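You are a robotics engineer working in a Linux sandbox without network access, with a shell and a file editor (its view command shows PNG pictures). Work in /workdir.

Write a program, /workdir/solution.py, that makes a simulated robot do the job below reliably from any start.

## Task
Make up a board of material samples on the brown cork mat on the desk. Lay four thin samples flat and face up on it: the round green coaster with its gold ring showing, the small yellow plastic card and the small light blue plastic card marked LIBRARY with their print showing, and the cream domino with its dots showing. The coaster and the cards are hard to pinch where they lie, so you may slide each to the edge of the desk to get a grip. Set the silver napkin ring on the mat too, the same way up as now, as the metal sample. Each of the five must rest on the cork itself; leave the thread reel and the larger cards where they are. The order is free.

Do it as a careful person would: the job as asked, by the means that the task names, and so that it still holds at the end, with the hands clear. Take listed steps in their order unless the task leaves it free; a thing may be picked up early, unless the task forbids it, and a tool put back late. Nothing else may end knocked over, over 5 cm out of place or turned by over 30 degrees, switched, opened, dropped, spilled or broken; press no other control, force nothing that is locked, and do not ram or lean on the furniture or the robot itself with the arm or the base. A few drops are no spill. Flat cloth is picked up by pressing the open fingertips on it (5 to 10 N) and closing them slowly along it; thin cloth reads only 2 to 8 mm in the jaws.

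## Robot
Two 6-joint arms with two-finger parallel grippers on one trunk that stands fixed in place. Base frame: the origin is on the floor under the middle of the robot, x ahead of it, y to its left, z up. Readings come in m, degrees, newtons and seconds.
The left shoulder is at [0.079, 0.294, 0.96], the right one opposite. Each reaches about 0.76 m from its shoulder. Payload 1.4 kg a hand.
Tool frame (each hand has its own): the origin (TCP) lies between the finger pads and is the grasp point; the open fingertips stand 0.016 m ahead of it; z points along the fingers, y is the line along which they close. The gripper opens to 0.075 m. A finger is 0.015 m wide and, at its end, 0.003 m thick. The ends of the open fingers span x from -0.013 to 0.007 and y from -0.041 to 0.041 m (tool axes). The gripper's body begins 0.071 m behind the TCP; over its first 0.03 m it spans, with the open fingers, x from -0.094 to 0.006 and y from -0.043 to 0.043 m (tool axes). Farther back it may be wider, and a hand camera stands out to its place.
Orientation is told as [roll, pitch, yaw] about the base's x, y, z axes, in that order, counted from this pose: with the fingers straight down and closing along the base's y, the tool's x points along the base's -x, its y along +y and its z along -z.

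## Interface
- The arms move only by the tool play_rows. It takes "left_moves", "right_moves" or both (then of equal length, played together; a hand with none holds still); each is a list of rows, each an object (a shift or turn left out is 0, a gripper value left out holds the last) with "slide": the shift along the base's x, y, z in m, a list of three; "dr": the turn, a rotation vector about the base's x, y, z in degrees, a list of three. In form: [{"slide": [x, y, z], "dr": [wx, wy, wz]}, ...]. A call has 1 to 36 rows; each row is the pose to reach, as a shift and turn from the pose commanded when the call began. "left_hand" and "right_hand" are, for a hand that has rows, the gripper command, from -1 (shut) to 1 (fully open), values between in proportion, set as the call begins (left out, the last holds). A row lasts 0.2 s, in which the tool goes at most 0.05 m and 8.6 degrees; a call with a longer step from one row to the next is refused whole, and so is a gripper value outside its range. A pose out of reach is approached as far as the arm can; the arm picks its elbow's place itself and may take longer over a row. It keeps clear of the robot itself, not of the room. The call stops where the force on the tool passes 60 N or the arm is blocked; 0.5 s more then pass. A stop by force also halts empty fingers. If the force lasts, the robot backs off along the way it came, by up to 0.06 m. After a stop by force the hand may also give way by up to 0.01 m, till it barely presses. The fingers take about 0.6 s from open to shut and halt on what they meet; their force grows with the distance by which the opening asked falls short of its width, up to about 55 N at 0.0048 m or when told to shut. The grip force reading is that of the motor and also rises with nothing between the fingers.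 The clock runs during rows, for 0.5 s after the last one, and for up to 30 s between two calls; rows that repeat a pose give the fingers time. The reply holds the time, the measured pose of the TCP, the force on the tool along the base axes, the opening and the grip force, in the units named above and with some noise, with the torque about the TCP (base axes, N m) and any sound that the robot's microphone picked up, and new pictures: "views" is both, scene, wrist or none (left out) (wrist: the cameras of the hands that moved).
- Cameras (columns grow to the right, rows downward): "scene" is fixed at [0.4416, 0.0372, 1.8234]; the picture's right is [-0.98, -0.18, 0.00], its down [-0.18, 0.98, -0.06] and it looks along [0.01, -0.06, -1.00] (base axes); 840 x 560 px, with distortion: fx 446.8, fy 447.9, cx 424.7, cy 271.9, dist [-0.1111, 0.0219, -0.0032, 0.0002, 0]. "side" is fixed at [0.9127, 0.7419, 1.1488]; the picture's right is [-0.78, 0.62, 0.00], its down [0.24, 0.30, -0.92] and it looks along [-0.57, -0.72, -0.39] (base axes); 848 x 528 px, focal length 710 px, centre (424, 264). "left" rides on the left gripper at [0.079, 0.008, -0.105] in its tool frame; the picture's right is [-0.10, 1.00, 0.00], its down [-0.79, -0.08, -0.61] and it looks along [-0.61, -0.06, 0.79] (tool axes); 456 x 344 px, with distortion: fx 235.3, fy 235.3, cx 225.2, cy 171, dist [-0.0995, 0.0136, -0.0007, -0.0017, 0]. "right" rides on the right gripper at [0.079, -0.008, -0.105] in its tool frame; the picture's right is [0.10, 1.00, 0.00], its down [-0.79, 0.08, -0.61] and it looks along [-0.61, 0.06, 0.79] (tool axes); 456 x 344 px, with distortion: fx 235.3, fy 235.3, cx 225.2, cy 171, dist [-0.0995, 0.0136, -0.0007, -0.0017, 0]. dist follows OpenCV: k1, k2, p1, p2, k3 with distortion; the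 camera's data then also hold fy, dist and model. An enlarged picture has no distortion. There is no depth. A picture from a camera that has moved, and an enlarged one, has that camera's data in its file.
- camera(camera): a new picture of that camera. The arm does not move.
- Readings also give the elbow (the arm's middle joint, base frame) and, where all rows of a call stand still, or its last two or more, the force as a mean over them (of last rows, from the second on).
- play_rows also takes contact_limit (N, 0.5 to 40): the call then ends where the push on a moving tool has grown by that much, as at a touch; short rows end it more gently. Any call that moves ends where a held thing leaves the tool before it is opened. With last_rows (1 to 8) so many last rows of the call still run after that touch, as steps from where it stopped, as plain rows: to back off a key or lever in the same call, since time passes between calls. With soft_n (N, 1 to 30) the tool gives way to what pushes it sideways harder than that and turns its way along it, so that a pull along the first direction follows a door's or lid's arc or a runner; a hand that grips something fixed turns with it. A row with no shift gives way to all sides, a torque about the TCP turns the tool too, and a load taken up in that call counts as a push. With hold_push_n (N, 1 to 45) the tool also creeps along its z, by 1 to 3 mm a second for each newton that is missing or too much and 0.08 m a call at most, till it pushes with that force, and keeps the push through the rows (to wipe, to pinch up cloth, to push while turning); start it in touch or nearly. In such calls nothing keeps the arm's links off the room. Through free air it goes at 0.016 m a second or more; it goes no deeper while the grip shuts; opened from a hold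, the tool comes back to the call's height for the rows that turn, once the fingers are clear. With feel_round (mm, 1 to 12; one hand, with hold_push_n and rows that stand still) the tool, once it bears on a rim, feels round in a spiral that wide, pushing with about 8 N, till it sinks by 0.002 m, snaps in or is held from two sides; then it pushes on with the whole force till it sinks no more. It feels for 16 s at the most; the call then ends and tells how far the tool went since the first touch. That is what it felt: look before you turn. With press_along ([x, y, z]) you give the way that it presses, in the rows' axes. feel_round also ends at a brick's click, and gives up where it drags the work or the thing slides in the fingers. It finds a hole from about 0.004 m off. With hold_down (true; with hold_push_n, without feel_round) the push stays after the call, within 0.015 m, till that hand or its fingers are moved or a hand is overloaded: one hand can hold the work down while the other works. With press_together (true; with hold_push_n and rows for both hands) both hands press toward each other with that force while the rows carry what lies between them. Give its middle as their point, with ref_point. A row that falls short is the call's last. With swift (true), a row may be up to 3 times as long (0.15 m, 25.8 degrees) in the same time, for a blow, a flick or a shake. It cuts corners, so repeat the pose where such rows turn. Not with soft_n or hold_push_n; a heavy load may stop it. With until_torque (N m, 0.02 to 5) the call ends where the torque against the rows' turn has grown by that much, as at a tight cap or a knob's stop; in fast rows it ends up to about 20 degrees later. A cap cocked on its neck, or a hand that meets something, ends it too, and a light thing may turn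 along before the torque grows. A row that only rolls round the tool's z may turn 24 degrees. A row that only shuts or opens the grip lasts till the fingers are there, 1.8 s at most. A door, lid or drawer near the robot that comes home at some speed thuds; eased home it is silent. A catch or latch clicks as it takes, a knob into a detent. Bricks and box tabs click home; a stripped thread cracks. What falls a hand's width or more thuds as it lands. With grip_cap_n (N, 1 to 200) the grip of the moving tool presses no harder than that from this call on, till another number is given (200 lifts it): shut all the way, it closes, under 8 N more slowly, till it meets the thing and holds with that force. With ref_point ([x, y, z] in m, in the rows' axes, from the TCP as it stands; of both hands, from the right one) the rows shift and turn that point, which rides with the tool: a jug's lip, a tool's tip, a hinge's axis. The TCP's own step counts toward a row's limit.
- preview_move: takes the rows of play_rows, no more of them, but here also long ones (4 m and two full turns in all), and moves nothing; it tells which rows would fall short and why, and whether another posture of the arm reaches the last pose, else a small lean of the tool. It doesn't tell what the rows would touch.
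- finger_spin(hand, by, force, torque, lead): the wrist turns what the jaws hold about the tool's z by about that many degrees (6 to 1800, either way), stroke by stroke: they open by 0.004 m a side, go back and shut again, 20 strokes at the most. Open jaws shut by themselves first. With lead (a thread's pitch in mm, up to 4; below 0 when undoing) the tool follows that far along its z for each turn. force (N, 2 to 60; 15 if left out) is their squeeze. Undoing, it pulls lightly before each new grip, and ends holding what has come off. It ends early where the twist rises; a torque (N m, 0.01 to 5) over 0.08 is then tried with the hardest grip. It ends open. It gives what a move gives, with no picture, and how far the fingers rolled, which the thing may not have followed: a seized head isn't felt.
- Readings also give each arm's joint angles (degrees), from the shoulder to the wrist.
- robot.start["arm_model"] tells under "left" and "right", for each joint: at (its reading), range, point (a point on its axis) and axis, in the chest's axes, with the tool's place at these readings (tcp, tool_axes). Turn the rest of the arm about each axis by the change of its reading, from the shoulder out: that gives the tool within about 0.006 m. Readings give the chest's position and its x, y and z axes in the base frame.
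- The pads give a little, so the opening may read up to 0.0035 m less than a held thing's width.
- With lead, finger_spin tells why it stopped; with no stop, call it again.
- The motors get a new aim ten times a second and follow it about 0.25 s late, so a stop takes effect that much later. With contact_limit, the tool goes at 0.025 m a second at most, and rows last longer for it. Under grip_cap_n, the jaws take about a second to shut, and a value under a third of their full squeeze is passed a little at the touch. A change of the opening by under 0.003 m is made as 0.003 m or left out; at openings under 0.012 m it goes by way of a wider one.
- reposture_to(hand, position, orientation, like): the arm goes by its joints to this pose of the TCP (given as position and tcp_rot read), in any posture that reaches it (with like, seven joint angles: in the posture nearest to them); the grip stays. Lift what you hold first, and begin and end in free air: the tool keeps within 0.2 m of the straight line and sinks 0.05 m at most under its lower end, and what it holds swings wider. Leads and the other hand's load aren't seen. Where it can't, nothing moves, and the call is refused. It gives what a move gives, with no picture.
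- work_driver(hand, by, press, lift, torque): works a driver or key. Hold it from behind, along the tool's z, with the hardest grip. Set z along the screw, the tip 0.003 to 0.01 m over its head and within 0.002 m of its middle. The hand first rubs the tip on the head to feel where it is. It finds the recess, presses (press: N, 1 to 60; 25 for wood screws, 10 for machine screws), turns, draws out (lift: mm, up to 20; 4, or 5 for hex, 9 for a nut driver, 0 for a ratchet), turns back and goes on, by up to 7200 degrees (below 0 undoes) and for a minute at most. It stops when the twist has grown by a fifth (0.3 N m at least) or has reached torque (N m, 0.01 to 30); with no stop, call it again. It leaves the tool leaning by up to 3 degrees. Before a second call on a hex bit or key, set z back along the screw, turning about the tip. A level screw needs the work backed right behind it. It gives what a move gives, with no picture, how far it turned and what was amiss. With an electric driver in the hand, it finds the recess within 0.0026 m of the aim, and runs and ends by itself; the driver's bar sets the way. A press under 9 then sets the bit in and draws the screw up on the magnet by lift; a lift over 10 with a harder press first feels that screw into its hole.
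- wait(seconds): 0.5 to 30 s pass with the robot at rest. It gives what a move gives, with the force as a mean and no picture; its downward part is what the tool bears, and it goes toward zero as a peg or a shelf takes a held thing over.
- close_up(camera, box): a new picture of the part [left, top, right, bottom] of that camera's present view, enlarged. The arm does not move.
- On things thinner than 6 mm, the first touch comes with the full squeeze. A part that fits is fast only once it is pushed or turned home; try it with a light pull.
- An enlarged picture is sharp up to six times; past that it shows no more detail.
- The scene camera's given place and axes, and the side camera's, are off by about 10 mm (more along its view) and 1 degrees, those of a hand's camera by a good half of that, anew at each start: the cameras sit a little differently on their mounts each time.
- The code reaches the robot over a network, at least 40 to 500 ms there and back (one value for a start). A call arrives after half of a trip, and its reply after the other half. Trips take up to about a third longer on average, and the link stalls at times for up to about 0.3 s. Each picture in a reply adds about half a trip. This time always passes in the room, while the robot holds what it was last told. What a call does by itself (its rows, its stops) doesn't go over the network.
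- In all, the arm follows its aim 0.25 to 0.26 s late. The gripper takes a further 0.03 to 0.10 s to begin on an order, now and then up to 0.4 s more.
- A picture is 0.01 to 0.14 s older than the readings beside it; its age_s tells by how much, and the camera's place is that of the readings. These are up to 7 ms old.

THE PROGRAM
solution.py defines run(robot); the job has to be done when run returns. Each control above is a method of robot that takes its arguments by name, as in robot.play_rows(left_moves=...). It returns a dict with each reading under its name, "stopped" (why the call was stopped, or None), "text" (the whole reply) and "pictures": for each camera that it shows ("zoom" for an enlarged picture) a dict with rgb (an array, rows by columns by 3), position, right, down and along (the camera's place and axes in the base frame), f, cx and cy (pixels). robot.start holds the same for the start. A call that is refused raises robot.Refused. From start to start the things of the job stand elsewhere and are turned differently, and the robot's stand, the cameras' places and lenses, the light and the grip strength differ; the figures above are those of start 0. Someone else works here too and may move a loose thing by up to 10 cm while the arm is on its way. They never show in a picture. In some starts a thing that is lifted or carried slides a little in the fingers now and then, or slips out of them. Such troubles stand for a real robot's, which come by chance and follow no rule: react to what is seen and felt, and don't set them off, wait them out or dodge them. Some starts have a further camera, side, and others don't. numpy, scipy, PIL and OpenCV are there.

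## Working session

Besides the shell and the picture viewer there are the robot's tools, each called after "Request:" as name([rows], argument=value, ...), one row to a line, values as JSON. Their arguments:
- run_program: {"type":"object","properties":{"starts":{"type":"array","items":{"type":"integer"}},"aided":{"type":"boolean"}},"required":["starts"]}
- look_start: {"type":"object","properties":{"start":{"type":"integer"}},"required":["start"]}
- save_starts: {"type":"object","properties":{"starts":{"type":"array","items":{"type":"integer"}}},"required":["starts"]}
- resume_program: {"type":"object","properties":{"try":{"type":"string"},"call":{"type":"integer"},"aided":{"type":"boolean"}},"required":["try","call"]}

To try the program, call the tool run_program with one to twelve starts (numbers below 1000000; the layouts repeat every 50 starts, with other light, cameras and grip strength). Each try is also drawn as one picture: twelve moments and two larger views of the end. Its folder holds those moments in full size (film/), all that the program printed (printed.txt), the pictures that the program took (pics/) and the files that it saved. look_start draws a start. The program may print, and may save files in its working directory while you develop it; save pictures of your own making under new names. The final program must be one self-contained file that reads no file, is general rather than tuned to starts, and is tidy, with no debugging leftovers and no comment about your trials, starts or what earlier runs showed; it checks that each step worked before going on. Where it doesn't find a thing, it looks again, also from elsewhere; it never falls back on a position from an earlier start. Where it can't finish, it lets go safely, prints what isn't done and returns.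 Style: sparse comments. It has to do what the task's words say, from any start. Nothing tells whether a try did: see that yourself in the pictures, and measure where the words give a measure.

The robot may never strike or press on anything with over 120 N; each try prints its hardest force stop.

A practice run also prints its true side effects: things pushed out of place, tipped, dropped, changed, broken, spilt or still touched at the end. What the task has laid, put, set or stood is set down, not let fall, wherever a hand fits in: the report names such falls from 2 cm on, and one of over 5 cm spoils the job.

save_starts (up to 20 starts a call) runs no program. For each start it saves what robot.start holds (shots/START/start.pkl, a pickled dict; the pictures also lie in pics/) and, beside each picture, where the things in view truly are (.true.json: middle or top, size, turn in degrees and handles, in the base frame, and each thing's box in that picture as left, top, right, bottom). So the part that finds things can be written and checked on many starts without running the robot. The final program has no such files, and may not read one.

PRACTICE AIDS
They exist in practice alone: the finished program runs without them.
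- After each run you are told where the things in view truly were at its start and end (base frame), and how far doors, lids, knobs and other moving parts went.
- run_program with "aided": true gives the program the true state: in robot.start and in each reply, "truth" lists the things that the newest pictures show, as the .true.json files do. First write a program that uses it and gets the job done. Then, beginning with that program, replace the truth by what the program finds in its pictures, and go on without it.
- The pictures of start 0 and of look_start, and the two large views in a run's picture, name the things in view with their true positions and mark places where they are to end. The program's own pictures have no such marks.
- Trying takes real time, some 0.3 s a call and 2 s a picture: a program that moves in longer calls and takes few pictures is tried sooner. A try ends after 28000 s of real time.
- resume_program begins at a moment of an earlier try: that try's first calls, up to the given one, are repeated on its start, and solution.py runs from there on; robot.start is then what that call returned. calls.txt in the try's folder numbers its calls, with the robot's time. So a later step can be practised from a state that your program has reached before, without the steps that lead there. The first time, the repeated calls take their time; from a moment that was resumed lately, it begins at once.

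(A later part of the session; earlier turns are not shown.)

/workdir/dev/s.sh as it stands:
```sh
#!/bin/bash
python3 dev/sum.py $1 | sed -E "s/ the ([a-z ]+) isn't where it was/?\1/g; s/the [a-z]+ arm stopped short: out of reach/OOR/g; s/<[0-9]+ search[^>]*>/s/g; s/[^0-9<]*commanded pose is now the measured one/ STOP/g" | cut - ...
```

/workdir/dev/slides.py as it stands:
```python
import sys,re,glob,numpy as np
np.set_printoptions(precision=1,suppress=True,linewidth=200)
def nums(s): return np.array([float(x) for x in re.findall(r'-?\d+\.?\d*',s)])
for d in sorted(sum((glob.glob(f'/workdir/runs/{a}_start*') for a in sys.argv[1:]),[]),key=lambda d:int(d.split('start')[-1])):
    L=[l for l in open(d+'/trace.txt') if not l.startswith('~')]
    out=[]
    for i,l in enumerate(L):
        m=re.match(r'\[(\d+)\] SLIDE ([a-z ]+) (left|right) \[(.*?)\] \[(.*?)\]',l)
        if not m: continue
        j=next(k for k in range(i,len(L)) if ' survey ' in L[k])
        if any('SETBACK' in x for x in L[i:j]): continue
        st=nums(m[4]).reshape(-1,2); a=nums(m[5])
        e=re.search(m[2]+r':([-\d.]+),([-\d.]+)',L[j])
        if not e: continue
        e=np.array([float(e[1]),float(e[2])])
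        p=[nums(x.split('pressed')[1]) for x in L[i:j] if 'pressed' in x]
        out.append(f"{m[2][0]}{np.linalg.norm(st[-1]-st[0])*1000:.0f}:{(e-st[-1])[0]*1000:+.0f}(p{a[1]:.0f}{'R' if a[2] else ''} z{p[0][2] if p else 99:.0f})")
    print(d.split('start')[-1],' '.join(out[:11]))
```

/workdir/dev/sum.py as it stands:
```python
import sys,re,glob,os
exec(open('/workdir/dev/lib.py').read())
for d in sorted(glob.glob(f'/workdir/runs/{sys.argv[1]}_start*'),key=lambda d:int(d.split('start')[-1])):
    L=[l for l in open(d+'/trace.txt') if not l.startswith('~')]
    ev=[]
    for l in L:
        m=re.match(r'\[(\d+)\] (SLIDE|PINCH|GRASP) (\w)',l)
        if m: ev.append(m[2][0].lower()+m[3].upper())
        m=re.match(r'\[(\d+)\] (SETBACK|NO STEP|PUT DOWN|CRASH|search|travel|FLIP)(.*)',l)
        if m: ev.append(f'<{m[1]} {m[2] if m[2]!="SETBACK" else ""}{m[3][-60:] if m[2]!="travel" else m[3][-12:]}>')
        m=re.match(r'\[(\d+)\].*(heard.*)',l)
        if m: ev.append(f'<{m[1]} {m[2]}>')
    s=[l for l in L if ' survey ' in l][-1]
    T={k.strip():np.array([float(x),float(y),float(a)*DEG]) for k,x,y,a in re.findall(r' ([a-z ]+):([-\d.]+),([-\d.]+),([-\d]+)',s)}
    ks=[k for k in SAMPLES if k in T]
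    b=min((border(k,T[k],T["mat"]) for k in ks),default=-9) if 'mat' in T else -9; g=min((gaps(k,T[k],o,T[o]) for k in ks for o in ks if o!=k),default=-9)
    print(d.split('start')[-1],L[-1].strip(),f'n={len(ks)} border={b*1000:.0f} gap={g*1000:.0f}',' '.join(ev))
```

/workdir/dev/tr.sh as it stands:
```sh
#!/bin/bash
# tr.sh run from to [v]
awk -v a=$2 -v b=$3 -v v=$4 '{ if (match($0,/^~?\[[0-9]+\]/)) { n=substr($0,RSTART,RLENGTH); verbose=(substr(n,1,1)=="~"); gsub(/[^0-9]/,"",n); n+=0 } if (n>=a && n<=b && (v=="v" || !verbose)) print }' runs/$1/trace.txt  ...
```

Request:
run_program(starts=[18,19,20,21,22,23,24,29,33,34,36,12], aided=true)

```text
start 18: the program ran to its end; ended at 423 s after 237 calls; force stops 0; side effects: none; picture: runs/014_start18/film.png
truly, at the start (base frame, m): coaster middle [0.513, -0.241, 0.733], turned -176.0 degrees; cork mat middle [0.605, -0.025, 0.734], turned 68.0 degrees; expired card middle [0.532, -0.494, 0.731], turned 71.0 degrees; expired card middle [0.608, 0.297, 0.731], turned 78.0 degrees; domino middle [0.622, -0.306, 0.734], turned -93.0 degrees; napkin ring middle [0.674, 0.251, 0.744], turned -96.0 degrees; thread reel middle [0.662, -0.389, 0.753], turned 174.0 degrees
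truly, at the end (base frame, m): coaster middle [0.604, -0.094, 0.74], turned -169.0 degrees; cork mat middle [0.607, -0.023, 0.734], turned 68.0 degrees; expired card middle [0.657, 0.01, 0.738], turned 70.0 degrees; expired card middle [0.585, 0.06, 0.738], turned 70.0 degrees; domino middle [0.52, -0.081, 0.741], turned -111.0 degrees; napkin ring middle [0.55, -0.019, 0.751], turned -105.0 degrees
truly, parts that move: battery tester test button slides from 0 (shut) to 2 (open) mm: -0 at the start, -0 to -0 on the way, -0 at the end; label printer power button slides from 0 (shut) to 2 (open) mm: -0 at the start, -0 to -0 on the way, -0 at the end; laminator power switch turns from 0 (shut) to 20 (open) degrees: -0 at the start, -0 to -0 on the way, -0 at the end; label printer z key slides from 0 (shut) to 2 (open) mm: -0 at the start, -0 to -0 on the way, -0 at the end; label printer x key slides from 0 (shut) to 2 (open) mm: -0 at the start, -0 to -0 on the way, -0 at the end; label printer clear button slides from 0 (shut) to 2 (open) mm: -0 at the start, -0 to -0 on the way, -0 at the end; label printer a key slides from 0 (shut) to 2 (open) mm: -0 at the start, -0 to -0 on the way, -0 at the end; label printer c key slides from 0 (shut) to 2 (open) mm: -0 at the start, -0 to -0 on the way, -0 at the end
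Looking again: the yellow card isn't where it was.

start 19: the program ran to its end; ended at 516 s after 247 calls; force stops 0; side effects: none; picture: runs/014_start19/film.png
truly, at the start (base frame, m): coaster middle [0.593, -0.183, 0.739], turned 5.0 degrees; cork mat middle [0.575, 0.05, 0.74], turned 172.0 degrees; expired card middle [0.552, -0.392, 0.737], turned -152.0 degrees; expired card middle [0.507, 0.379, 0.737], turned 158.0 degrees; domino middle [0.695, -0.124, 0.74], turned -8.0 degrees; napkin ring middle [0.621, 0.346, 0.75], turned 56.0 degrees; thread reel middle [0.648, -0.28, 0.759], turned 176.0 degrees
truly, at the end (base frame, m): coaster middle [0.517, 0.081, 0.746], turned 42.0 degrees; cork mat middle [0.576, 0.05, 0.74], turned 172.0 degrees; expired card middle [0.636, 0.009, 0.744], turned -164.0 degrees; expired card middle [0.641, 0.09, 0.744], turned 179.0 degrees; domino middle [0.486, 0.0, 0.747], turned -8.0 degrees; napkin ring middle [0.55, 0.0, 0.757], turned 21.0 degrees
truly, parts that move: label printer power button slides from 0 (shut) to 2 (open) mm: -0 at the start, -0 to -0 on the way, -0 at the end; label printer clear button slides from 0 (shut) to 2 (open) mm: -0 at the start, -0 to -0 on the way, -0 at the end; label printer z key slides from 0 (shut) to 2 (open) mm: -0 at the start, -0 to -0 on the way, -0 at the end; label printer x key slides from 0 (shut) to 2 (open) mm: -0 at the start, -0 to -0 on the way, -0 at the end; battery tester test button slides from 0 (shut) to 2 (open) mm: -0 at the start, -0 to -0 on the way, -0 at the end; label printer a key slides from 0 (shut) to 2 (open) mm: -0 at the start, -0 to -0 on the way, -0 at the end; label printer c key slides from 0 (shut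) to 2 (open) mm: -0 at the start, -0 to -0 on the way, -0 at the end; label printer s key slides from 0 (shut) to 2 (open) mm: -0 at the start, -0 to -0 on the way, -0 at the end
Looking again: the blue card isn't where it was.
Looking again: the blue card isn't where it was.

start 20: the program ran to its end; ended at 532 s after 212 calls; force stops 0; side effects: none; picture: runs/014_start20/film.png
truly, at the start (base frame, m): coaster middle [0.549, -0.171, 0.739], turned 153.0 degrees; cork mat middle [0.542, 0.095, 0.739], turned 75.0 degrees; expired card middle [0.471, -0.319, 0.736], turned 173.0 degrees; expired card middle [0.469, 0.42, 0.736], turned -151.0 degrees; domino middle [0.674, -0.193, 0.74], turned -140.0 degrees; napkin ring middle [0.632, 0.398, 0.75], turned -118.0 degrees; rechargeable battery middle [0.716, 0.322, 0.76], turned -89.0 degrees
truly, at the end (base frame, m): coaster middle [0.498, 0.042, 0.746], turned 174.0 degrees; cork mat middle [0.542, 0.095, 0.739], turned 75.0 degrees; expired card middle [0.517, 0.155, 0.743], turned 172.0 degrees; expired card middle [0.611, 0.178, 0.743], turned 164.0 degrees; domino middle [0.574, 0.0, 0.747], turned -119.0 degrees; napkin ring middle [0.587, 0.09, 0.757], turned -131.0 degrees
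truly, parts that move: label printer power button slides from 0 (shut) to 2 (open) mm: -0 at the start, -0 to -0 on the way, -0 at the end; label printer z key slides from 0 (shut) to 2 (open) mm: -0 at the start, -0 to -0 on the way, -0 at the end; label printer x key slides from 0 (shut) to 2 (open) mm: -0 at the start, -0 to -0 on the way, -0 at the end; label printer clear button slides from 0 (shut) to 2 (open) mm: -0 at the start, -0 to -0 on the way, -0 at the end; label printer c key slides from 0 (shut) to 2 (open) mm: -0 at the start, -0 to -0 on the way, -0 at the end; label printer v key slides from 0 (shut) to 2 (open) mm: -0 at the start, -0 to -0 on the way, -0 at the end; label printer b key slides from 0 (shut) to 2 (open) mm: -0 at the start, -0 to -0 on the way, -0 at the end; label printer a key slides from 0 (shut) to 2 (open) mm: -0 at the start, -0 to -0 on the way, -0 at the end

start 21: the program ran to its end; ended at 383 s after 214 calls; force stops 0; side effects: none; picture: runs/014_start21/film.png
truly, at the start (base frame, m): coaster middle [0.475, -0.272, 0.728], turned 91.0 degrees; cork mat middle [0.501, -0.018, 0.729], turned -89.0 degrees; expired card middle [0.535, -0.437, 0.726], turned 70.0 degrees; expired card middle [0.483, 0.354, 0.726], turned -148.0 degrees; domino middle [0.573, -0.228, 0.729], turned -85.0 degrees; napkin ring middle [0.62, 0.264, 0.739], turned -34.0 degrees
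truly, at the end (base frame, m): coaster middle [0.534, 0.049, 0.735], turned 96.0 degrees; cork mat middle [0.502, -0.018, 0.729], turned -90.0 degrees; expired card middle [0.543, -0.08, 0.733], turned 91.0 degrees; expired card middle [0.457, -0.112, 0.733], turned -168.0 degrees; domino middle [0.449, 0.057, 0.736], turned -90.0 degrees; napkin ring middle [0.459, -0.022, 0.746], turned -35.0 degrees
truly, parts that move: label printer power button slides from 0 (shut) to 2 (open) mm: -0 at the start, -0 to -0 on the way, -0 at the end; label printer z key slides from 0 (shut) to 2 (open) mm: -0 at the start, -0 to -0 on the way, -0 at the end; battery tester test button slides from 0 (shut) to 2 (open) mm: -0 at the start, -0 to -0 on the way, -0 at the end; label printer clear button slides from 0 (shut) to 2 (open) mm: -0 at the start, -0 to -0 on the way, -0 at the end; label printer x key slides from 0 (shut) to 2 (open) mm: -0 at the start, -0 to -0 on the way, -0 at the end; label printer c key slides from 0 (shut) to 2 (open) mm: -0 at the start, -0 to -0 on the way, -0 at the end; label printer v key slides from 0 (shut) to 2 (open) mm: -0 at the start, -0 to -0 on the way, -0 at the end; label printer a key slides from 0 (shut) to 2 (open) mm: -0 at the start, -0 to -0 on the way, -0 at the end

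start 22: the program ran to its end; ended at 496 s after 224 calls; force stops 0; side effects: none; picture: runs/014_start22/film.png
truly, at the start (base frame, m): coaster middle [0.499, -0.25, 0.735], turned -107.0 degrees; cork mat middle [0.509, 0.085, 0.736], turned 168.0 degrees; expired card middle [0.401, -0.377, 0.733], turned -168.0 degrees; expired card middle [0.492, 0.345, 0.733], turned 156.0 degrees; domino middle [0.632, -0.199, 0.736], turned 162.0 degrees; napkin ring middle [0.512, 0.252, 0.746], turned -81.0 degrees; rechargeable battery middle [0.721, 0.294, 0.757], turned -95.0 degrees; rechargeable battery middle [0.726, 0.344, 0.757], turned -95.0 degrees; mobile phone middle [0.766, 0.169, 0.737], turned -95.0 degrees
truly, at the end (base frame, m): coaster middle [0.451, 0.068, 0.742], turned -79.0 degrees; cork mat middle [0.51, 0.086, 0.736], turned 168.0 degrees; expired card middle [0.558, 0.036, 0.74], turned -107.0 degrees; expired card middle [0.588, 0.115, 0.74], turned 166.0 degrees; domino middle [0.445, 0.149, 0.743], turned -172.0 degrees; napkin ring middle [0.507, 0.143, 0.753], turned -82.0 degrees
truly, parts that move: label printer power button slides from 0 (shut) to 2 (open) mm: -0 at the start, -0 to -0 on the way, -0 at the end; label printer z key slides from 0 (shut) to 2 (open) mm: -0 at the start, -0 to -0 on the way, -0 at the end; label printer x key slides from 0 (shut) to 2 (open) mm: -0 at the start, -0 to -0 on the way, -0 at the end; label printer clear button slides from 0 (shut) to 2 (open) mm: -0 at the start, -0 to -0 on the way, -0 at the end; label printer c key slides from 0 (shut) to 2 (open) mm: -0 at the start, -0 to -0 on the way, -0 at the end; label printer a key slides from 0 (shut)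 to 2 (open) mm: -0 at the start, -0 to -0 on the way, -0 at the end; label printer v key slides from 0 (shut) to 2 (open) mm: -0 at the start, -0 to -0 on the way, -0 at the end; battery tester test button slides from 0 (shut) to 2 (open) mm: -0 at the start, -0 to -0 on the way, -0 at the end

start 23: the program ran to its end; ended at 471 s after 249 calls; force stops 0; side effects: none; picture: runs/014_start23/film.png
truly, at the start (base frame, m): coaster middle [0.528, -0.103, 0.74], turned 106.0 degrees; cork mat middle [0.519, 0.165, 0.741], turned 179.0 degrees; expired card middle [0.571, -0.278, 0.738], turned -56.0 degrees; expired card middle [0.501, 0.482, 0.738], turned -112.0 degrees; domino middle [0.631, -0.097, 0.741], turned 69.0 degrees; napkin ring middle [0.52, 0.332, 0.751], turned 169.0 degrees
truly, at the end (base frame, m): coaster middle [0.463, 0.191, 0.747], turned 162.0 degrees; cork mat middle [0.519, 0.165, 0.741], turned 179.0 degrees; expired card middle [0.592, 0.111, 0.745], turned 4.0 degrees; expired card middle [0.574, 0.206, 0.745], turned -172.0 degrees; domino middle [0.447, 0.11, 0.748], turned 179.0 degrees; napkin ring middle [0.512, 0.11, 0.758], turned 162.0 degrees
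truly, parts that move: label printer power button slides from 0 (shut) to 2 (open) mm: -0 at the start, -0 to -0 on the way, -0 at the end; label printer z key slides from 0 (shut) to 2 (open) mm: -0 at the start, -0 to -0 on the way, -0 at the end; label printer clear button slides from 0 (shut) to 2 (open) mm: -0 at the start, -0 to -0 on the way, -0 at the end; label printer x key slides from 0 (shut) to 2 (open) mm: -0 at the start, -0 to -0 on the way, -0 at the end; label printer a key slides from 0 (shut) to 2 (open) mm: -0 at the start, -0 to -0 on the way, -0 at the end; label printer c key slides from 0 (shut) to 2 (open) mm: -0 at the start, -0 to -0 on the way, -0 at the end; battery tester test button slides from 0 (shut) to 2 (open) mm: -0 at the start, -0 to -0 on the way, -0 at the end; laminator power switch turns from 0 (shut) to 20 (open) degrees: -0 at the start, -0 to -0 on the way, -0 at the end

start 24: the program ran to its end; ended at 441 s after 227 calls; force stops 0; side effects: none; picture: runs/014_start24/film.png
truly, at the start (base frame, m): coaster middle [0.51, -0.153, 0.73], turned 2.0 degrees; cork mat middle [0.605, 0.076, 0.731], turned -97.0 degrees; expired card middle [0.587, -0.325, 0.728], turned -49.0 degrees; expired card middle [0.514, 0.28, 0.728], turned 141.0 degrees; domino middle [0.674, -0.238, 0.731], turned 152.0 degrees; napkin ring middle [0.696, 0.327, 0.741], turned -148.0 degrees
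truly, at the end (base frame, m): coaster middle [0.628, 0.005, 0.737], turned 42.0 degrees; cork mat middle [0.605, 0.076, 0.731], turned -97.0 degrees; expired card middle [0.579, 0.09, 0.735], turned 12.0 degrees; expired card middle [0.577, 0.168, 0.735], turned 176.0 degrees; domino middle [0.535, 0.001, 0.738], turned -97.0 degrees; napkin ring middle [0.664, 0.118, 0.748], turned -163.0 degrees
truly, parts that move: battery tester test button slides from 0 (shut) to 2 (open) mm: -0 at the start, -0 to -0 on the way, -0 at the end; label printer power button slides from 0 (shut) to 2 (open) mm: -0 at the start, -0 to -0 on the way, -0 at the end; label printer z key slides from 0 (shut) to 2 (open) mm: -0 at the start, -0 to -0 on the way, -0 at the end; label printer x key slides from 0 (shut) to 2 (open) mm: -0 at the start, -0 to -0 on the way, -0 at the end; label printer a key slides from 0 (shut) to 2 (open) mm: -0 at the start, -0 to -0 on the way, -0 at the end; label printer clear button slides from 0 (shut) to 2 (open) mm: -0 at the start, -0 to -0 on the way, -0 at the end; label printer c key slides from 0 (shut) to 2 (open) mm: -0 at the start, -0 to -0 on the way, -0 at the end; label printer v key slides from 0 (shut) to 2 (open) mm: -0 at the start, -0 to -0 on the way, -0 at the end

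start 29: the program ran to its end; ended at 623 s after 292 calls; force stops 0; side effects: none; picture: runs/014_start29/film.png
truly, at the start (base frame, m): coaster middle [0.558, -0.083, 0.731], turned 92.0 degrees; cork mat middle [0.601, 0.126, 0.732], turned -85.0 degrees; expired card middle [0.592, -0.254, 0.729], turned 3.0 degrees; expired card middle [0.55, 0.47, 0.729], turned 71.0 degrees; domino middle [0.613, -0.166, 0.732], turned 161.0 degrees; napkin ring middle [0.706, 0.333, 0.742], turned -57.0 degrees; thread reel middle [0.687, -0.23, 0.751], turned -180.0 degrees
truly, at the end (base frame, m): coaster middle [0.643, 0.066, 0.738], turned 147.0 degrees; cork mat middle [0.601, 0.127, 0.732], turned -85.0 degrees; expired card middle [0.554, 0.182, 0.736], turned 89.0 degrees; expired card middle [0.631, 0.187, 0.736], turned 76.0 degrees; domino middle [0.558, 0.021, 0.739], turned -172.0 degrees; napkin ring middle [0.551, 0.091, 0.749], turned -67.0 degrees
truly, parts that move: label printer power button slides from 0 (shut) to 2 (open) mm: -0 at the start, -0 to -0 on the way, -0 at the end; label printer z key slides from 0 (shut) to 2 (open) mm: -0 at the start, -0 to -0 on the way, -0 at the end; label printer a key slides from 0 (shut) to 2 (open) mm: -0 at the start, -0 to -0 on the way, -0 at the end; label printer x key slides from 0 (shut) to 2 (open) mm: -0 at the start, -0 to -0 on the way, -0 at the end; label printer clear button slides from 0 (shut) to 2 (open) mm: -0 at the start, -0 to -0 on the way, -0 at the end; label printer c key slides from 0 (shut) to 2 (open) mm: -0 at the start, -0 to -0 on the way, -0 at the end; label printer v key slides from 0 (shut) to 2 (open) mm: -0 at the start, -0 to -0 on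 the way, -0 at the end; label printer b key slides from 0 (shut) to 2 (open) mm: -0 at the start, -0 to -0 on the way, -0 at the end
Looking again: the coaster isn't where it was.
Looking again: the yellow card isn't where it was.

start 33: the program ran to its end; ended at 594 s after 272 calls; force stops 0; side effects: none; picture: runs/014_start33/film.png
truly, at the start (base frame, m): coaster middle [0.561, -0.193, 0.737], turned -177.0 degrees; cork mat middle [0.51, 0.189, 0.737], turned 101.0 degrees; expired card middle [0.586, -0.307, 0.734], turned 75.0 degrees; expired card middle [0.447, 0.412, 0.734], turned -113.0 degrees; domino middle [0.674, -0.16, 0.738], turned 134.0 degrees; napkin ring middle [0.604, 0.386, 0.748], turned -45.0 degrees; rechargeable battery middle [0.704, 0.344, 0.758], turned -86.0 degrees; rechargeable battery middle [0.701, 0.394, 0.758], turned -86.0 degrees; rechargeable battery middle [0.749, 0.347, 0.758], turned -86.0 degrees; mobile phone middle [0.769, 0.228, 0.738], turned -86.0 degrees; rechargeable battery middle [0.746, 0.397, 0.758], turned -86.0 degrees; blunt pencil middle [0.788, 0.109, 0.737], turned -172.0 degrees
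truly, at the end (base frame, m): coaster middle [0.549, 0.123, 0.744], turned -119.0 degrees; cork mat middle [0.512, 0.185, 0.737], turned 101.0 degrees; expired card middle [0.46, 0.245, 0.741], turned 94.0 degrees; expired card middle [0.535, 0.253, 0.741], turned -85.0 degrees; domino middle [0.472, 0.093, 0.745], turned 106.0 degrees; napkin ring middle [0.458, 0.161, 0.755], turned -50.0 degrees
truly, parts that move: label printer power button slides from 0 (shut) to 2 (open) mm: -0 at the start, -0 to -0 on the way, -0 at the end; label printer z key slides from 0 (shut) to 2 (open) mm: -0 at the start, -0 to -0 on the way, -0 at the end; label printer x key slides from 0 (shut) to 2 (open) mm: -0 at the start, -0 to -0 on the way, -0 at the end; battery tester test button slides from 0 (shut) to 2 (open) mm: -0 at the start, -0 to -0 on the way, -0 at the end; label printer a key slides from 0 (shut) to 2 (open) mm: -0 at the start, -0 to -0 on the way, -0 at the end; label printer clear button slides from 0 (shut) to 2 (open) mm: -0 at the start, -0 to -0 on the way, -0 at the end; label printer c key slides from 0 (shut) to 2 (open) mm: -0 at the start, -0 to -0 on the way, -0 at the end; label printer v key slides from 0 (shut) to 2 (open) mm: -0 at the start, -0 to -0 on the way, -0 at the end
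Looking again: the blue card isn't where it was.
Looking again: the blue card isn't where it was.

start 34: the program ran to its end; ended at 1234 s after 837 calls; force stops 0; side effects: none; picture: runs/014_start34/film.png
truly, at the start (base frame, m): coaster middle [0.518, -0.115, 0.739], turned -17.0 degrees; cork mat middle [0.482, 0.101, 0.74], turned 91.0 degrees; expired card middle [0.532, -0.286, 0.737], turned 135.0 degrees; expired card middle [0.477, 0.424, 0.737], turned -167.0 degrees; domino middle [0.557, -0.211, 0.74], turned 32.0 degrees; napkin ring middle [0.541, 0.32, 0.75], turned 172.0 degrees; thread reel middle [0.638, -0.219, 0.759], turned -178.0 degrees
truly, at the end (base frame, m): coaster middle [0.465, 0.041, 0.746], turned -5.0 degrees; cork mat middle [0.482, 0.102, 0.74], turned 91.0 degrees; expired card middle [0.45, 0.184, 0.744], turned -172.0 degrees; expired card middle [0.403, 0.493, 0.737], turned -164.0 degrees; domino middle [0.448, 0.118, 0.747], turned 16.0 degrees; napkin ring middle [0.533, 0.091, 0.757], turned 158.0 degrees
truly, parts that move: label printer power button slides from 0 (shut) to 2 (open) mm: -0 at the start, -0 to -0 on the way, -0 at the end; label printer clear button slides from 0 (shut) to 2 (open) mm: -0 at the start, -0 to -0 on the way, -0 at the end; label printer z key slides from 0 (shut) to 2 (open) mm: -0 at the start, -0 to -0 on the way, -0 at the end; label printer x key slides from 0 (shut) to 2 (open) mm: -0 at the start, -0 to -0 on the way, -0 at the end; label printer c key slides from 0 (shut) to 2 (open) mm: -0 at the start, -0 to -0 on the way, -0 at the end; label printer v key slides from 0 (shut) to 2 (open) mm: -0 at the start, -0 to -0 on the way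, -0 at the end; label printer print button slides from 0 (shut) to 2 (open) mm: -0 at the start, -0 to -0 on the way, -0 at the end; label printer b key slides from 0 (shut) to 2 (open) mm: -0 at the start, -0 to -0 on the way, -0 at the end
Looking again: the ring isn't where it was.
Not done: the blue card isn't in place on the mat.

start 36: the program ran to its end; ended at 612 s after 341 calls; force stops 0; side effects: cork mat was pushed out of place; picture: runs/014_start36/film.png
truly, at the start (base frame, m): coaster middle [0.583, -0.164, 0.734], turned 103.0 degrees; cork mat middle [0.503, 0.065, 0.734], turned -95.0 degrees; expired card middle [0.501, -0.306, 0.731], turned -16.0 degrees; expired card middle [0.537, 0.396, 0.731], turned 114.0 degrees; domino middle [0.642, -0.061, 0.735], turned 42.0 degrees; napkin ring middle [0.459, 0.296, 0.745], turned 180.0 degrees; thread reel middle [0.585, -0.294, 0.753], turned 175.0 degrees; recipe card middle [0.665, -0.411, 0.731], turned -92.0 degrees; lesson bill middle [0.658, -0.602, 0.731], turned -101.0 degrees; label printer print button middle [0.684, -0.252, 0.763], slid to -0.0 (shut 0.0, open 0.002)
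truly, at the end (base frame, m): coaster middle [0.437, 0.124, 0.741], turned 54.0 degrees; cork mat middle [0.497, 0.186, 0.734], turned -108.0 degrees; expired card middle [0.466, 0.234, 0.738], turned 62.0 degrees; expired card middle [0.549, 0.233, 0.738], turned 78.0 degrees; domino middle [0.534, 0.086, 0.742], turned 68.0 degrees; napkin ring middle [0.522, 0.153, 0.752], turned 169.0 degrees; thread reel middle [0.585, -0.294, 0.753], turned 175.0 degrees
truly, parts that move: label printer print button slides from 0 (shut) to 2 (open) mm: -0 at the start, -0 to -0 on the way, -0 at the end; label printer power button slides from 0 (shut) to 2 (open) mm: -0 at the start, -0 to -0 on the way, -0 at the end; label printer z key slides from 0 (shut) to 2 (open) mm: -0 at the start, -0 to -0 on the way, -0 at the end; label printer x key slides from 0 (shut) to 2 (open) mm: -0 at the start, -0 to -0 on the way, -0 at the end; battery tester test button slides from 0 (shut) to 2 (open) mm: -0 at the start, -0 to -0 on the way, -0 at the end; laminator power switch turns from 0 (shut) to 20 (open) degrees: -0 at the start, -0 to -0 on the way, -0 at the end; label printer clear button slides from 0 (shut) to 2 (open) mm: -0 at the start, -0 to -0 on the way, -0 at the end; label printer c key slides from 0 (shut) to 2 (open) mm: -0 at the start, -0 to -0 on the way, -0 at the end
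Looking again: the coaster isn't where it was.
Looking again: the yellow card isn't where it was.
Looking again: the yellow card didn't get to the mat.
Looking again: the yellow card didn't get to the mat.
Looking again: the yellow card didn't get to the mat.

start 12: the program ran to its end; ended at 412 s after 230 calls; force stops 0; side effects: none; picture: runs/014_start12/film.png
truly, at the start (base frame, m): coaster middle [0.544, -0.228, 0.743], turned -74.0 degrees; cork mat middle [0.578, 0.051, 0.743], turned -81.0 degrees; expired card middle [0.522, -0.361, 0.74], turned 22.0 degrees; expired card middle [0.545, 0.284, 0.74], turned -61.0 degrees; domino middle [0.684, -0.244, 0.744], turned -7.0 degrees; napkin ring middle [0.702, 0.234, 0.754], turned 178.0 degrees
truly, at the end (base frame, m): coaster middle [0.626, -0.002, 0.75], turned -34.0 degrees; cork mat middle [0.578, 0.051, 0.743], turned -81.0 degrees; expired card middle [0.535, 0.052, 0.747], turned 78.0 degrees; expired card middle [0.616, 0.124, 0.747], turned -80.0 degrees; domino middle [0.519, 0.141, 0.751], turned 15.0 degrees; napkin ring middle [0.539, -0.045, 0.761], turned 156.0 degrees
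truly, parts that move: label printer power button slides from 0 (shut) to 2 (open) mm: -0 at the start, -0 to -0 on the way, -0 at the end; label printer clear button slides from 0 (shut) to 2 (open) mm: -0 at the start, -0 to -0 on the way, -0 at the end; label printer z key slides from 0 (shut) to 2 (open) mm: -0 at the start, -0 to -0 on the way, -0 at the end; label printer x key slides from 0 (shut) to 2 (open) mm: -0 at the start, -0 to -0 on the way, -0 at the end; label printer c key slides from 0 (shut) to 2 (open) mm: -0 at the start, -0 to -0 on the way, -0 at the end; label printer v key slides from 0 (shut) to 2 (open) mm: -0 at the start, -0 to -0 on the way, -0 at the end; label printer print button slides from 0 (shut) to 2 (open) mm: -0 at the start, -0 to -0 on the way, -0 at the end; label printer b key slides from 0 (shut) to 2 (open) mm: -0 at the start, -0 to -0 on the way, -0 at the end
Looking again: the ring isn't where it was.
```

```bash
cd /workdir && dev/s.sh 014
```

```text
12 [230] cpu 37.74 n=5 border=8 gap=24 sC pC sY pY sB pB gD gR <203 ?ring> gR
18 [237] cpu 41.23 n=5 border=14 gap=20 sC pC sY pY <119 ?yellow card> pY sB pB gD gR
19 [247] cpu 42.53 n=5 border=15 gap=15 sC pC sY sY pY sB <161 ?blue card> sB pB <185 ?blue card> pB gD gR
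20 [212] cpu 33.74 n=5 border=3 gap=1 sC pC sY pY sB pB gD gR
21 [214] cpu 34.58 n=5 border=1 gap=15 sC pC sY pY sB pB gD gR
22 [224] cpu 35.06 n=5 border=11 gap=13 sC pC sY pY sB pB gD gR
23 [249] cpu 42.33 n=5 border=11 gap=16 sC pC sY pY sB sB pB gD gR
24 [227] cpu 37.93 n=5 border=13 gap=12 sC pC sY pY sB pB gD gR
29 [292] cpu 50.65 n=5 border=10 gap=14 sC sC sC pC <103 ?coaster> pC sY sY pY <168 ?yellow card> pY sB sB pB gD gR
33 [272] cpu 45.48 n=5 border=14 gap=19 sC pC sY pY sB <166 ?blue card> sB <181 ?blue card> sB pB gD gR
34 [837] cpu 116.6 n=5 border=-302 gap=13 sC pC sY pY sB sB sB sB sB gD gR <291 ?ring> gR sB sB sB sB sB sB sB sB sB sB sB sB sB sB sB sB sB sB sB sB sB sB sB sB sB sB sB sB
36 [341] cpu 57.13 n=5 border=2 gap=18 sC <65 ?coaster> sC sC sC pC sY pY <171 ?yellow card> pY <186  the yellow card didn't get to the mat> pY <202  the yellow card didn't get to the mat> pY <218  the yellow card didn't get to the mat> sB pB gD gR pY
```

View /workdir/runs/014_start34/film.png

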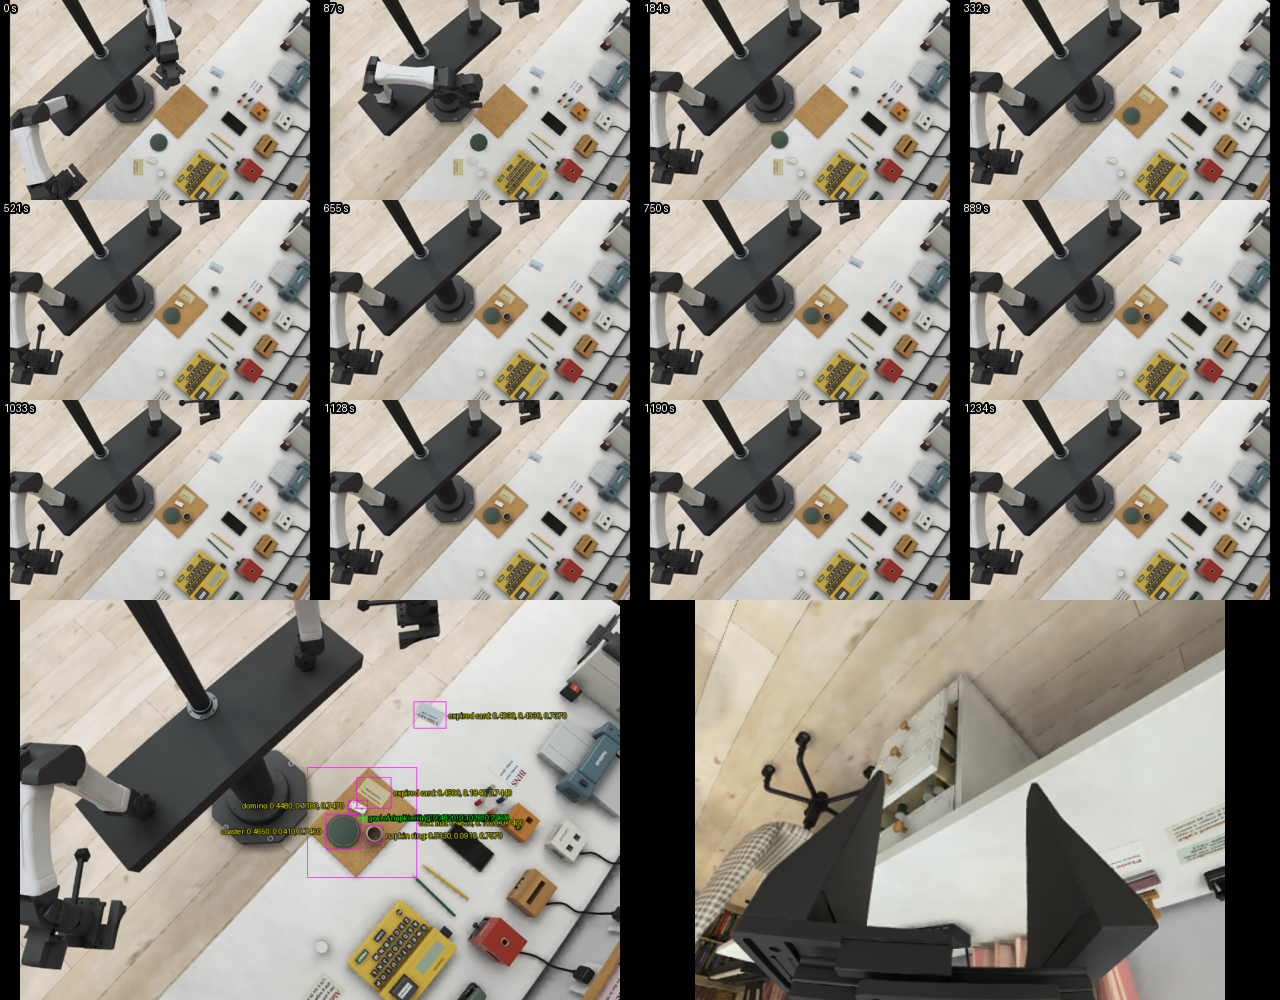

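```bash
cd /workdir && grep -n -m3 'SLIDE blue' runs/014_start34/trace.txt | cut -c1-50; dev/tr.sh 014_start34 150 200 v | grep -v -e TRUE -e survey | head -90
```

```text
864:[160] SLIDE blue card left [0.4763 0.4336 0.39
975:[181] SLIDE blue card left [0.4707 0.4391 0.39
1089:[202] SLIDE blue card left [0.4648 0.4438 0.3
~[150] play right 317.8 [0.4243 0.1818 0.7807] w 0.0131 0.0 F [0.1, -0.4, -0.3]
~[151] play right 320.4 [0.4161 0.1787 0.7598] w 0.0299 0.1 F [-3.6, -6.7, 1.3]
[151] lowered [-0.9 1.42 0.42]
~[152] play right 322.6 [0.3931 0.1744 0.7626] w 0.0299 0.0 F [3.9, 6.8, -2.6]
~[153] play right 324.3 [0.3772 0.1706 0.8111] w 0.0299 0.0 F [3.8, 6.2, -1.0]
~[153] travel right [-49.42 -91.66 99.33 72.36 0.77 -4.35] arch 0.0 0
~[154] play right 332.3 [ 0.2153 -0.4885 0.9272] w 0.075 0.0 F [2.9, -1.0, 0.6]
[160] SLIDE blue card left [0.4763 0.4336 0.3987 0.5056] [20. 70. 0.] -0.0382
~[160] travel left [ 15.98 -50.29 78.65 44.57 0.54 -3.73] arch 0.0 0
~[161] play left 340.1 [0.4812 0.4292 0.788 ] w 0.0 42.2 F [-4.7, -1.4, 0.8]
[162] sight left [('blue card', 80, 1.0)] [-0.3815 -0.5474 -0.048 ] [ 0.0404 -0.035 -0.0434]
[162] follow blue card 80 1.0 [ 0.126 0.2009 0.0644 -0.0767]
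[162] there? blue card [0.126 0.2009]
~[163] play left 342.7 [0.4898 0.4371 0.7471] w 0.0 42.7 F [-3.1, -1.5, 1.2]
~[163] miss [-1.78 0.06 1.76]
[163] reached [0.4902 0.4355 0.7471] miss [-1.78 0.06 1.76]
~[164] play left 344.4 [0.4923 0.4338 0.7388] w 0.0 42.7 F [-1.9, -1.0, 1.9]
~[165] play left 346.2 [0.4914 0.4363 0.7382] w 0.0 42.0 F [-3.3, 0.1, 6.7]
[165] pressed [-0.3614 -0.0765 0.856 ]
[166] follow blue card 75 1.0 [-0.26 0.24 0.16 -1.42]
[166] there? blue card [-0.2642 0.2366]
~[167] play left 351.1 [0.4481 0.4773 0.7377] w 0.0 42.4 F [5.9, -0.2, 2.1]
[168] slid [ 7.22 -6.17 -0.15] now [ 33.49 -30.55] slip 0.0
~[169] play left 354.5 [0.4226 0.5021 0.7372] w 0.0 42.7 F [4.9, -0.2, 1.8]
[170] slid [ 9.44 -6.18 -0.16] now [ 8.12 -5.4 ] slip 0.0
~[171] play left 356.4 [0.4126 0.5091 0.7372] w 0.0 42.8 F [4.2, -0.1, 1.6]
[172] slid [ 7.59 -4.51 -0.21] now [-1.85 1.67] slip 0.0
~[173] play left 358.3 [0.4145 0.5075 0.7517] w 0.0 42.2 F [-2.4, -2.4, -2.8]
~[174] play left 360.1 [0.4024 0.5055 0.801 ] w 0.0 42.3 F [1.6, 0.2, -2.7]
~[174] travel left [ 49.43 -91.68 99.34 72.37 -0.77 4.36] arch 0.0 0
~[175] play left 362.9 [0.2215 0.5229 0.9273] w 0.0747 0.0 F [4.0, 4.3, 3.4]
[181] SLIDE blue card left [0.4707 0.4391 0.3991 0.4963] [20. 70. 0.] -0.0333
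~[181] travel left [ 16.88 -51.03 79.92 43.98 0.23 -2.87] arch 0.0 0
~[182] play left 370.7 [0.478 0.4359 0.7867] w 0.0 40.0 F [-1.7, 0.4, 0.5]
[183] sight left [('blue card', 79, 1.0)] [ 0.071 -0.4733 -0.1177] [0.2008 0.1421 0.0088]
[183] follow blue card 79 1.0 [0.0542 0.1725 0.0247 0.0229]
[183] there? blue card [0.0542 0.1725]
~[184] play left 373.2 [0.4856 0.4426 0.7449] w 0.0 39.8 F [-5.1, -1.1, 0.6]
~[184] miss [-0.422 0.1353 -0.4705]
[184] reached [0.4861 0.441 0.7449] miss [-0.422 0.1353 -0.4705]
~[185] play left 374.8 [0.4874 0.4406 0.7389] w 0.0 40.2 F [-0.6, -0.7, 3.3]
~[186] play left 376.6 [0.4864 0.4408 0.7379] w 0.0 39.8 F [-2.2, -0.7, 7.0]
[186] pressed [-0.1066 0.1451 0.568 ]
[187] follow blue card 75 1.0 [-0.85 -0. 0.16 -1.42]
[187] there? blue card [-0.8501 -0.0037]
~[188] play left 381.4 [0.44 0.4807 0.7378] w 0.0 40.0 F [5.3, -0.5, 2.5]
[189] slid [ 8.38 -5.25 -0.07] now [ 25.3 -18.77] slip 0.0
~[190] play left 384.0 [0.4219 0.4924 0.7372] w 0.0 40.2 F [4.9, -1.3, 1.5]
[191] slid [ 9.01 -6.24 -0.21] now [ 7.06 -5.76] slip 0.0
~[192] play left 385.8 [0.4143 0.4991 0.7371] w 0.0 40.0 F [5.1, -0.9, 1.2]
[193] slid [ 8.41 -5.22 -0.27] now [-0.6 1.02] slip 0.0
~[194] play left 387.8 [0.416 0.4973 0.7518] w 0.0 39.6 F [-0.4, -0.1, -1.6]
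~[195] play left 389.5 [0.4047 0.4971 0.801 ] w 0.0 40.2 F [0.7, -0.4, -2.8]
~[195] travel left [ 49.43 -91.68 99.34 72.37 -0.77 4.36] arch 0.0 0
~[196] play left 392.3 [0.2219 0.5227 0.9297] w 0.075 0.0 F [2.4, 2.1, 1.0]
```

```bash
cd /workdir && cat dev/x_slip.py; python3 dev/slides.py 014 | head -70
```

```text
def _true(name, side=-1):
    return np.array([x["centre"] for x in _S["truth"] if x["name"] == name and x["centre"][1] * side > 0][0])
def _work(self):
    desk, arm = self.desk, self.arms[1]
    for a in self.arms: self.park(a)
    desk.survey(); self.register(arm)
    for kind, name in (("coaster", "coaster"), ("yellow card", "expired card")):
        home = desk.things[kind].copy()
        arm.view(); desk.enlarged(home[:2], 0.2); shift = home[:2] - _true(name)[:2]
        for force, step, pitch, roll, opening in TESTS:
            pose = _true(name)[:2] + shift
            sign = 1 if pose[0] < home[0] else -1
            axes = attitude(10 * DEG, pitch * DEG, roll * DEG)
            tip = point(pose, DESK + SIZE[kind][2] + 0.004 * np.cos(pitch * DEG) + 0.0015)
            self.travel(arm, arm.model.joints(tip + 0.03 * UP, axes), opening)
            arm.reach(tip + 0.006 * UP, axes, within=0.003); arm.line(tip, axes, step=0.004)
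            down = -force * UP
            arm.line(tip - 0.0001 * UP, axes, start=(tip, axes), push=down)
            arm.view()
            a, b = arm.pose[0], _true(name)
            d = np.array([sign, 0, 0.0])
            arm.line(tip + 0.04 * d, axes, step=step, start=(tip, axes), push=down + 0.3 * force * d)
            trace("TEST", kind, force, step, pitch, roll, opening, "finger", (arm.pose[0] - a) * 1000, "slip", (arm.pose[0] - a - _true(name) + b)[:2] * 1000, "z", (a - tip)[2] * 1000)
            arm.line(arm.pose[0] + 0.02 * UP, axes)
TESTS = [(3.5, .008, 70, 0, 0), (3.5, .008, 70, 0, 0), (1.5, .008, 70, 0, 0), (1.5, .008, 70, 0, 0), (8, .008, 70, 0, 0), (8, .008, 70, 0, 0), (3.5, .003, 70, 0, 0), (3.5, .003, 70, 0, 0),
         (3.5, .02, 70, 0, 0), (3.5, .02, 70, 0, 0), (3.5, .008, 88, 0, 0), (3.5, .008, 88, 0, 0), (3.5, .008, 55, 0, 0), (3.5, .008, 55, 0, 0), (3.5, .008, 70, 0, .03), (3.5, .008, 70, 0, .03),
         (3.5, .008, 70, 90, 0), (3.5, .008, 70, 90, 0)]
Job.work = _work
12 c70:+2(p70 z2) y103:+1(p70 z1) b69:+0(p70 z0)
18 c38:-0(p70 z0) y90:+0(p70 z0) b104:+0(p60 z-0)
19 c141:-0(p60 z1) y153:+30(p70 z1) y31:+2(p70 z1) b48:+2(p70 z1)
20 c107:+0(p65 z2) y65:+1(p70 z1) b94:+1(p70 z0)
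21 c71:-1(p70 z1) y104:+3(p70 z1) b65:-1(p70 z0)
22 c130:+1(p70 z2) y196:+0(p70 z1) b170:-1(p70 z1)
23 c72:-0(p70 z0) y168:+2(p70 z-0) b175:+9(p70 z-0) b10:+1(p70 z0)
24 c36:+2(p70 z0) y135:-1(p70 z0) b70:-2(p70 z-0)
29 c74:+18(p65 z-1) c18:+8(p70 z-1) c8:+2(p70 z-1) y112:+10(p70 z0) y18:-2(p70 z-1) b155:+14(p70 z-0) b33:-0(p70 z-0)
33 c96:-1(p70 z0) y122:+0(p70 z0) b66:+2(p70 z10)
34 c107:+0(p70 z1) y140:+1(p70 z1) b106:+72(p70 z1) b92:+66(p70 z1) b87:+63(p70 z0) b85:+59(p70 z0) b83:+55(p70 z1) b80:+51(p70 z1) b77:+47(p70 z1) b63:+43(p70 z0) b61:+40(p70 z1)
36 c260:+124(p70 z-8) c193:+36(p70 z-7) c87:+2(p70 z-8) y255:+2(p70 z-1) b131:-1(p70 z0)
```

```bash
cd /workdir && dev/tr.sh 014_start36 55 235 | grep -E 'SLIDE|PINCH|SET|TRUE (cork|coaster|expired)|slid|carries|pinched|play' | cut -c1-200
```

```text
[63] SLIDE coaster right [ 0.5802 -0.1612 0.4146 0.081 ] [30. 70. 0.] -0.0814
[65] SETBACK the coaster isn't where it was
[71] SLIDE coaster right [ 0.5802 -0.1612 0.4103 0.0362] [30. 70. 0.] -0.0684
[78] TRUE coaster (0.537, -0.115, 0.734) 101.0 0
[78] TRUE cork mat (0.503, 0.067, 0.734) -95.0 0
[79] slid [-12.9 -3.95 -8.37] now [ 125.14 -144.6 ] slip 14.28
[87] SLIDE coaster right [ 0.5342 -0.1119 0.4102 0.0358] [30. 70. 0.] -0.0672
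[94] TRUE coaster (0.489, -0.084, 0.734) 73.0 0
[94] TRUE cork mat (0.5, 0.094, 0.734) -95.0 0
[95] TRUE coaster (0.489, -0.083, 0.734) 73.0 0
[95] slid [-11.92 -10.27 -7.79] now [ 73.54 -113.02] slip 10.82
[96] TRUE coaster (0.449, -0.048, 0.734) 54.0 0
[96] TRUE cork mat (0.499, 0.123, 0.734) -99.0 0
[97] TRUE cork mat (0.499, 0.124, 0.734) -99.0 0
[97] slid [-10.22 -11.59 -8.02] now [ 32.82 -77.63] slip 30.69
[98] TRUE coaster (0.448, -0.048, 0.734) 55.0 0
[105] SLIDE coaster right [ 0.4462 -0.0443 0.4101 0.0346] [40. 70. 0.] -0.0225
[112] TRUE coaster (0.419, 0.004, 0.734) 51.0 0
[112] TRUE cork mat (0.495, 0.167, 0.734) -106.0 0
[113] slid [ -7.12 -10.45 -7.77] now [ 3.88 -22.51] slip 5.13
[114] TRUE coaster (0.414, 0.026, 0.734) 50.0 0
[114] TRUE cork mat (0.496, 0.186, 0.734) -109.0 0
[115] slid [-7.83 -8.78 -7.64] now [-0.42 -1.55] slip 4.72
[116] TRUE coaster (0.414, 0.025, 0.734) 50.0 0
[123] PINCH coaster left depth 0.0204 bite 0.0228 10.0 0.6422 [-64.22 -13.52 59.42 50.37 79.46 -6.75]
[128] TRUE coaster (0.413, 0.025, 0.734) 50.0 0
[129] TRUE coaster (0.414, 0.027, 0.745) 51.0 9
[129] TRUE cork mat (0.496, 0.187, 0.734) -109.0 0
[129] pinched 0.005 56.5 [0.15 2.36 3.75]
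[130] TRUE coaster (0.434, 0.023, 0.749) 51.0 10
[131] TRUE coaster (0.453, 0.137, 0.778) 57.0 30
[133] SET coaster [0.45 0.14 1.31] 54.0 [-46.72 -42.63 95.87 17.54 57.57 22.4 ]
[134] TRUE coaster (0.455, 0.14, 0.772) 58.0 30
[135] TRUE coaster (0.456, 0.139, 0.764) 58.0 30
[136] TRUE coaster (0.455, 0.138, 0.761) 57.0 26
[137] TRUE coaster (0.452, 0.136, 0.752) 55.0 14
[138] TRUE coaster (0.435, 0.125, 0.751) 54.0 12
[139] TRUE coaster (0.435, 0.125, 0.741) 54.0 0
[145] SLIDE yellow card right [ 0.4965 -0.3024 0.3554 -0.5147] [-20. 70. 0.] -0.08
[150] TRUE expired card (0.5, -0.306, 0.731) -16.0 0
[152] TRUE expired card (0.462, -0.36, 0.731) -16.0 0
[153] slid [-4.83 2.38 -1.38] now [101.33 154.88] slip 4.11
[154] TRUE expired card (0.425, -0.417, 0.731) -15.0 0
[155] slid [-5.07 2.37 -0.97] now [63.52 97.17] slip 4.62
[156] TRUE expired card (0.39, -0.474, 0.731) -15.0 0
[157] slid [-3.22 3.14 -0.72] now [27.99 40.48] slip 5.51
[158] TRUE expired card (0.367, -0.507, 0.731) -15.0 0
[159] TRUE expired card (0.367, -0.508, 0.731) -15.0 0
[159] slid [-3.25 3.14 -0.6 ] now [4.94 6.99] slip 5.98
[160] TRUE expired card (0.363, -0.514, 0.731) -15.0 0
[161] slid [-3.34 3.01 -0.96] now [ 0.0323 -0.0527] slip 6.11
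[169] PINCH yellow card right depth 0.018 bite 0.0267 10.0 0.77 [-73.93 -29.45 113.97 -26.01 76.31 22.97]
[171] SETBACK the yellow card isn't where it was
[177] PINCH yellow card right depth 0.018 bite 0.0267 10.0 0.7697 [-73.93 -29.45 113.97 -26.01 76.31 22.97]
[183] pinched 0.0 39.9 [-1.45 1.49 -0. ]
[185] carries? 39.7 41.0 [ 0.0171 -0.0029 -0.0091]
[186] carries? 39.7 41.0 [ 0.0171 -0.0029 -0.0092]
[186] SETBACK the yellow card didn't get to the mat
[193] PINCH yellow card right depth 0.018 bite 0.0267 10.0 0.77 [-73.93 -29.45 113.97 -26.01 76.31 22.97]
[199] pinched 0.0 38.4 [ 0.3464 0.8046 -0.0808]
[201] carries? 38.2 41.0 [ 0.0176 -0.0018 -0.0104]
[202] carries? 38.2 41.0 [ 0.0176 -0.0018 -0.0104]
[202] SETBACK the yellow card didn't get to the mat
[209] PINCH yellow card right depth 0.018 bite 0.0267 10.0 0.7697 [-73.93 -29.45 113.97 -26.01 76.31 22.97]
[215] pinched 0.0 39.0 [-0.2473 0.0716 0.4422]
[217] carries? 38.9 41.0 [ 0.0173 -0.0006 -0.0153]
[218] carries? 38.9 41.0 [ 0.0173 -0.0006 -0.0137]
[218] SETBACK the yellow card didn't get to the mat
[225] SLIDE blue card left [0.5369 0.3998 0.4516 0.4986] [20. 70. 0.] -0.0495
[232] TRUE expired card (0.492, 0.448, 0.731) 114.0 0
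[233] slid [-1.41 0.96 0.45] now [ 39.93 -43.49] slip 2.24
[234] TRUE expired card (0.458, 0.485, 0.731) 114.0 0
[235] slid [-1.2 0.58 0.57] now [ 6.33 -6.64] slip 2.7
```

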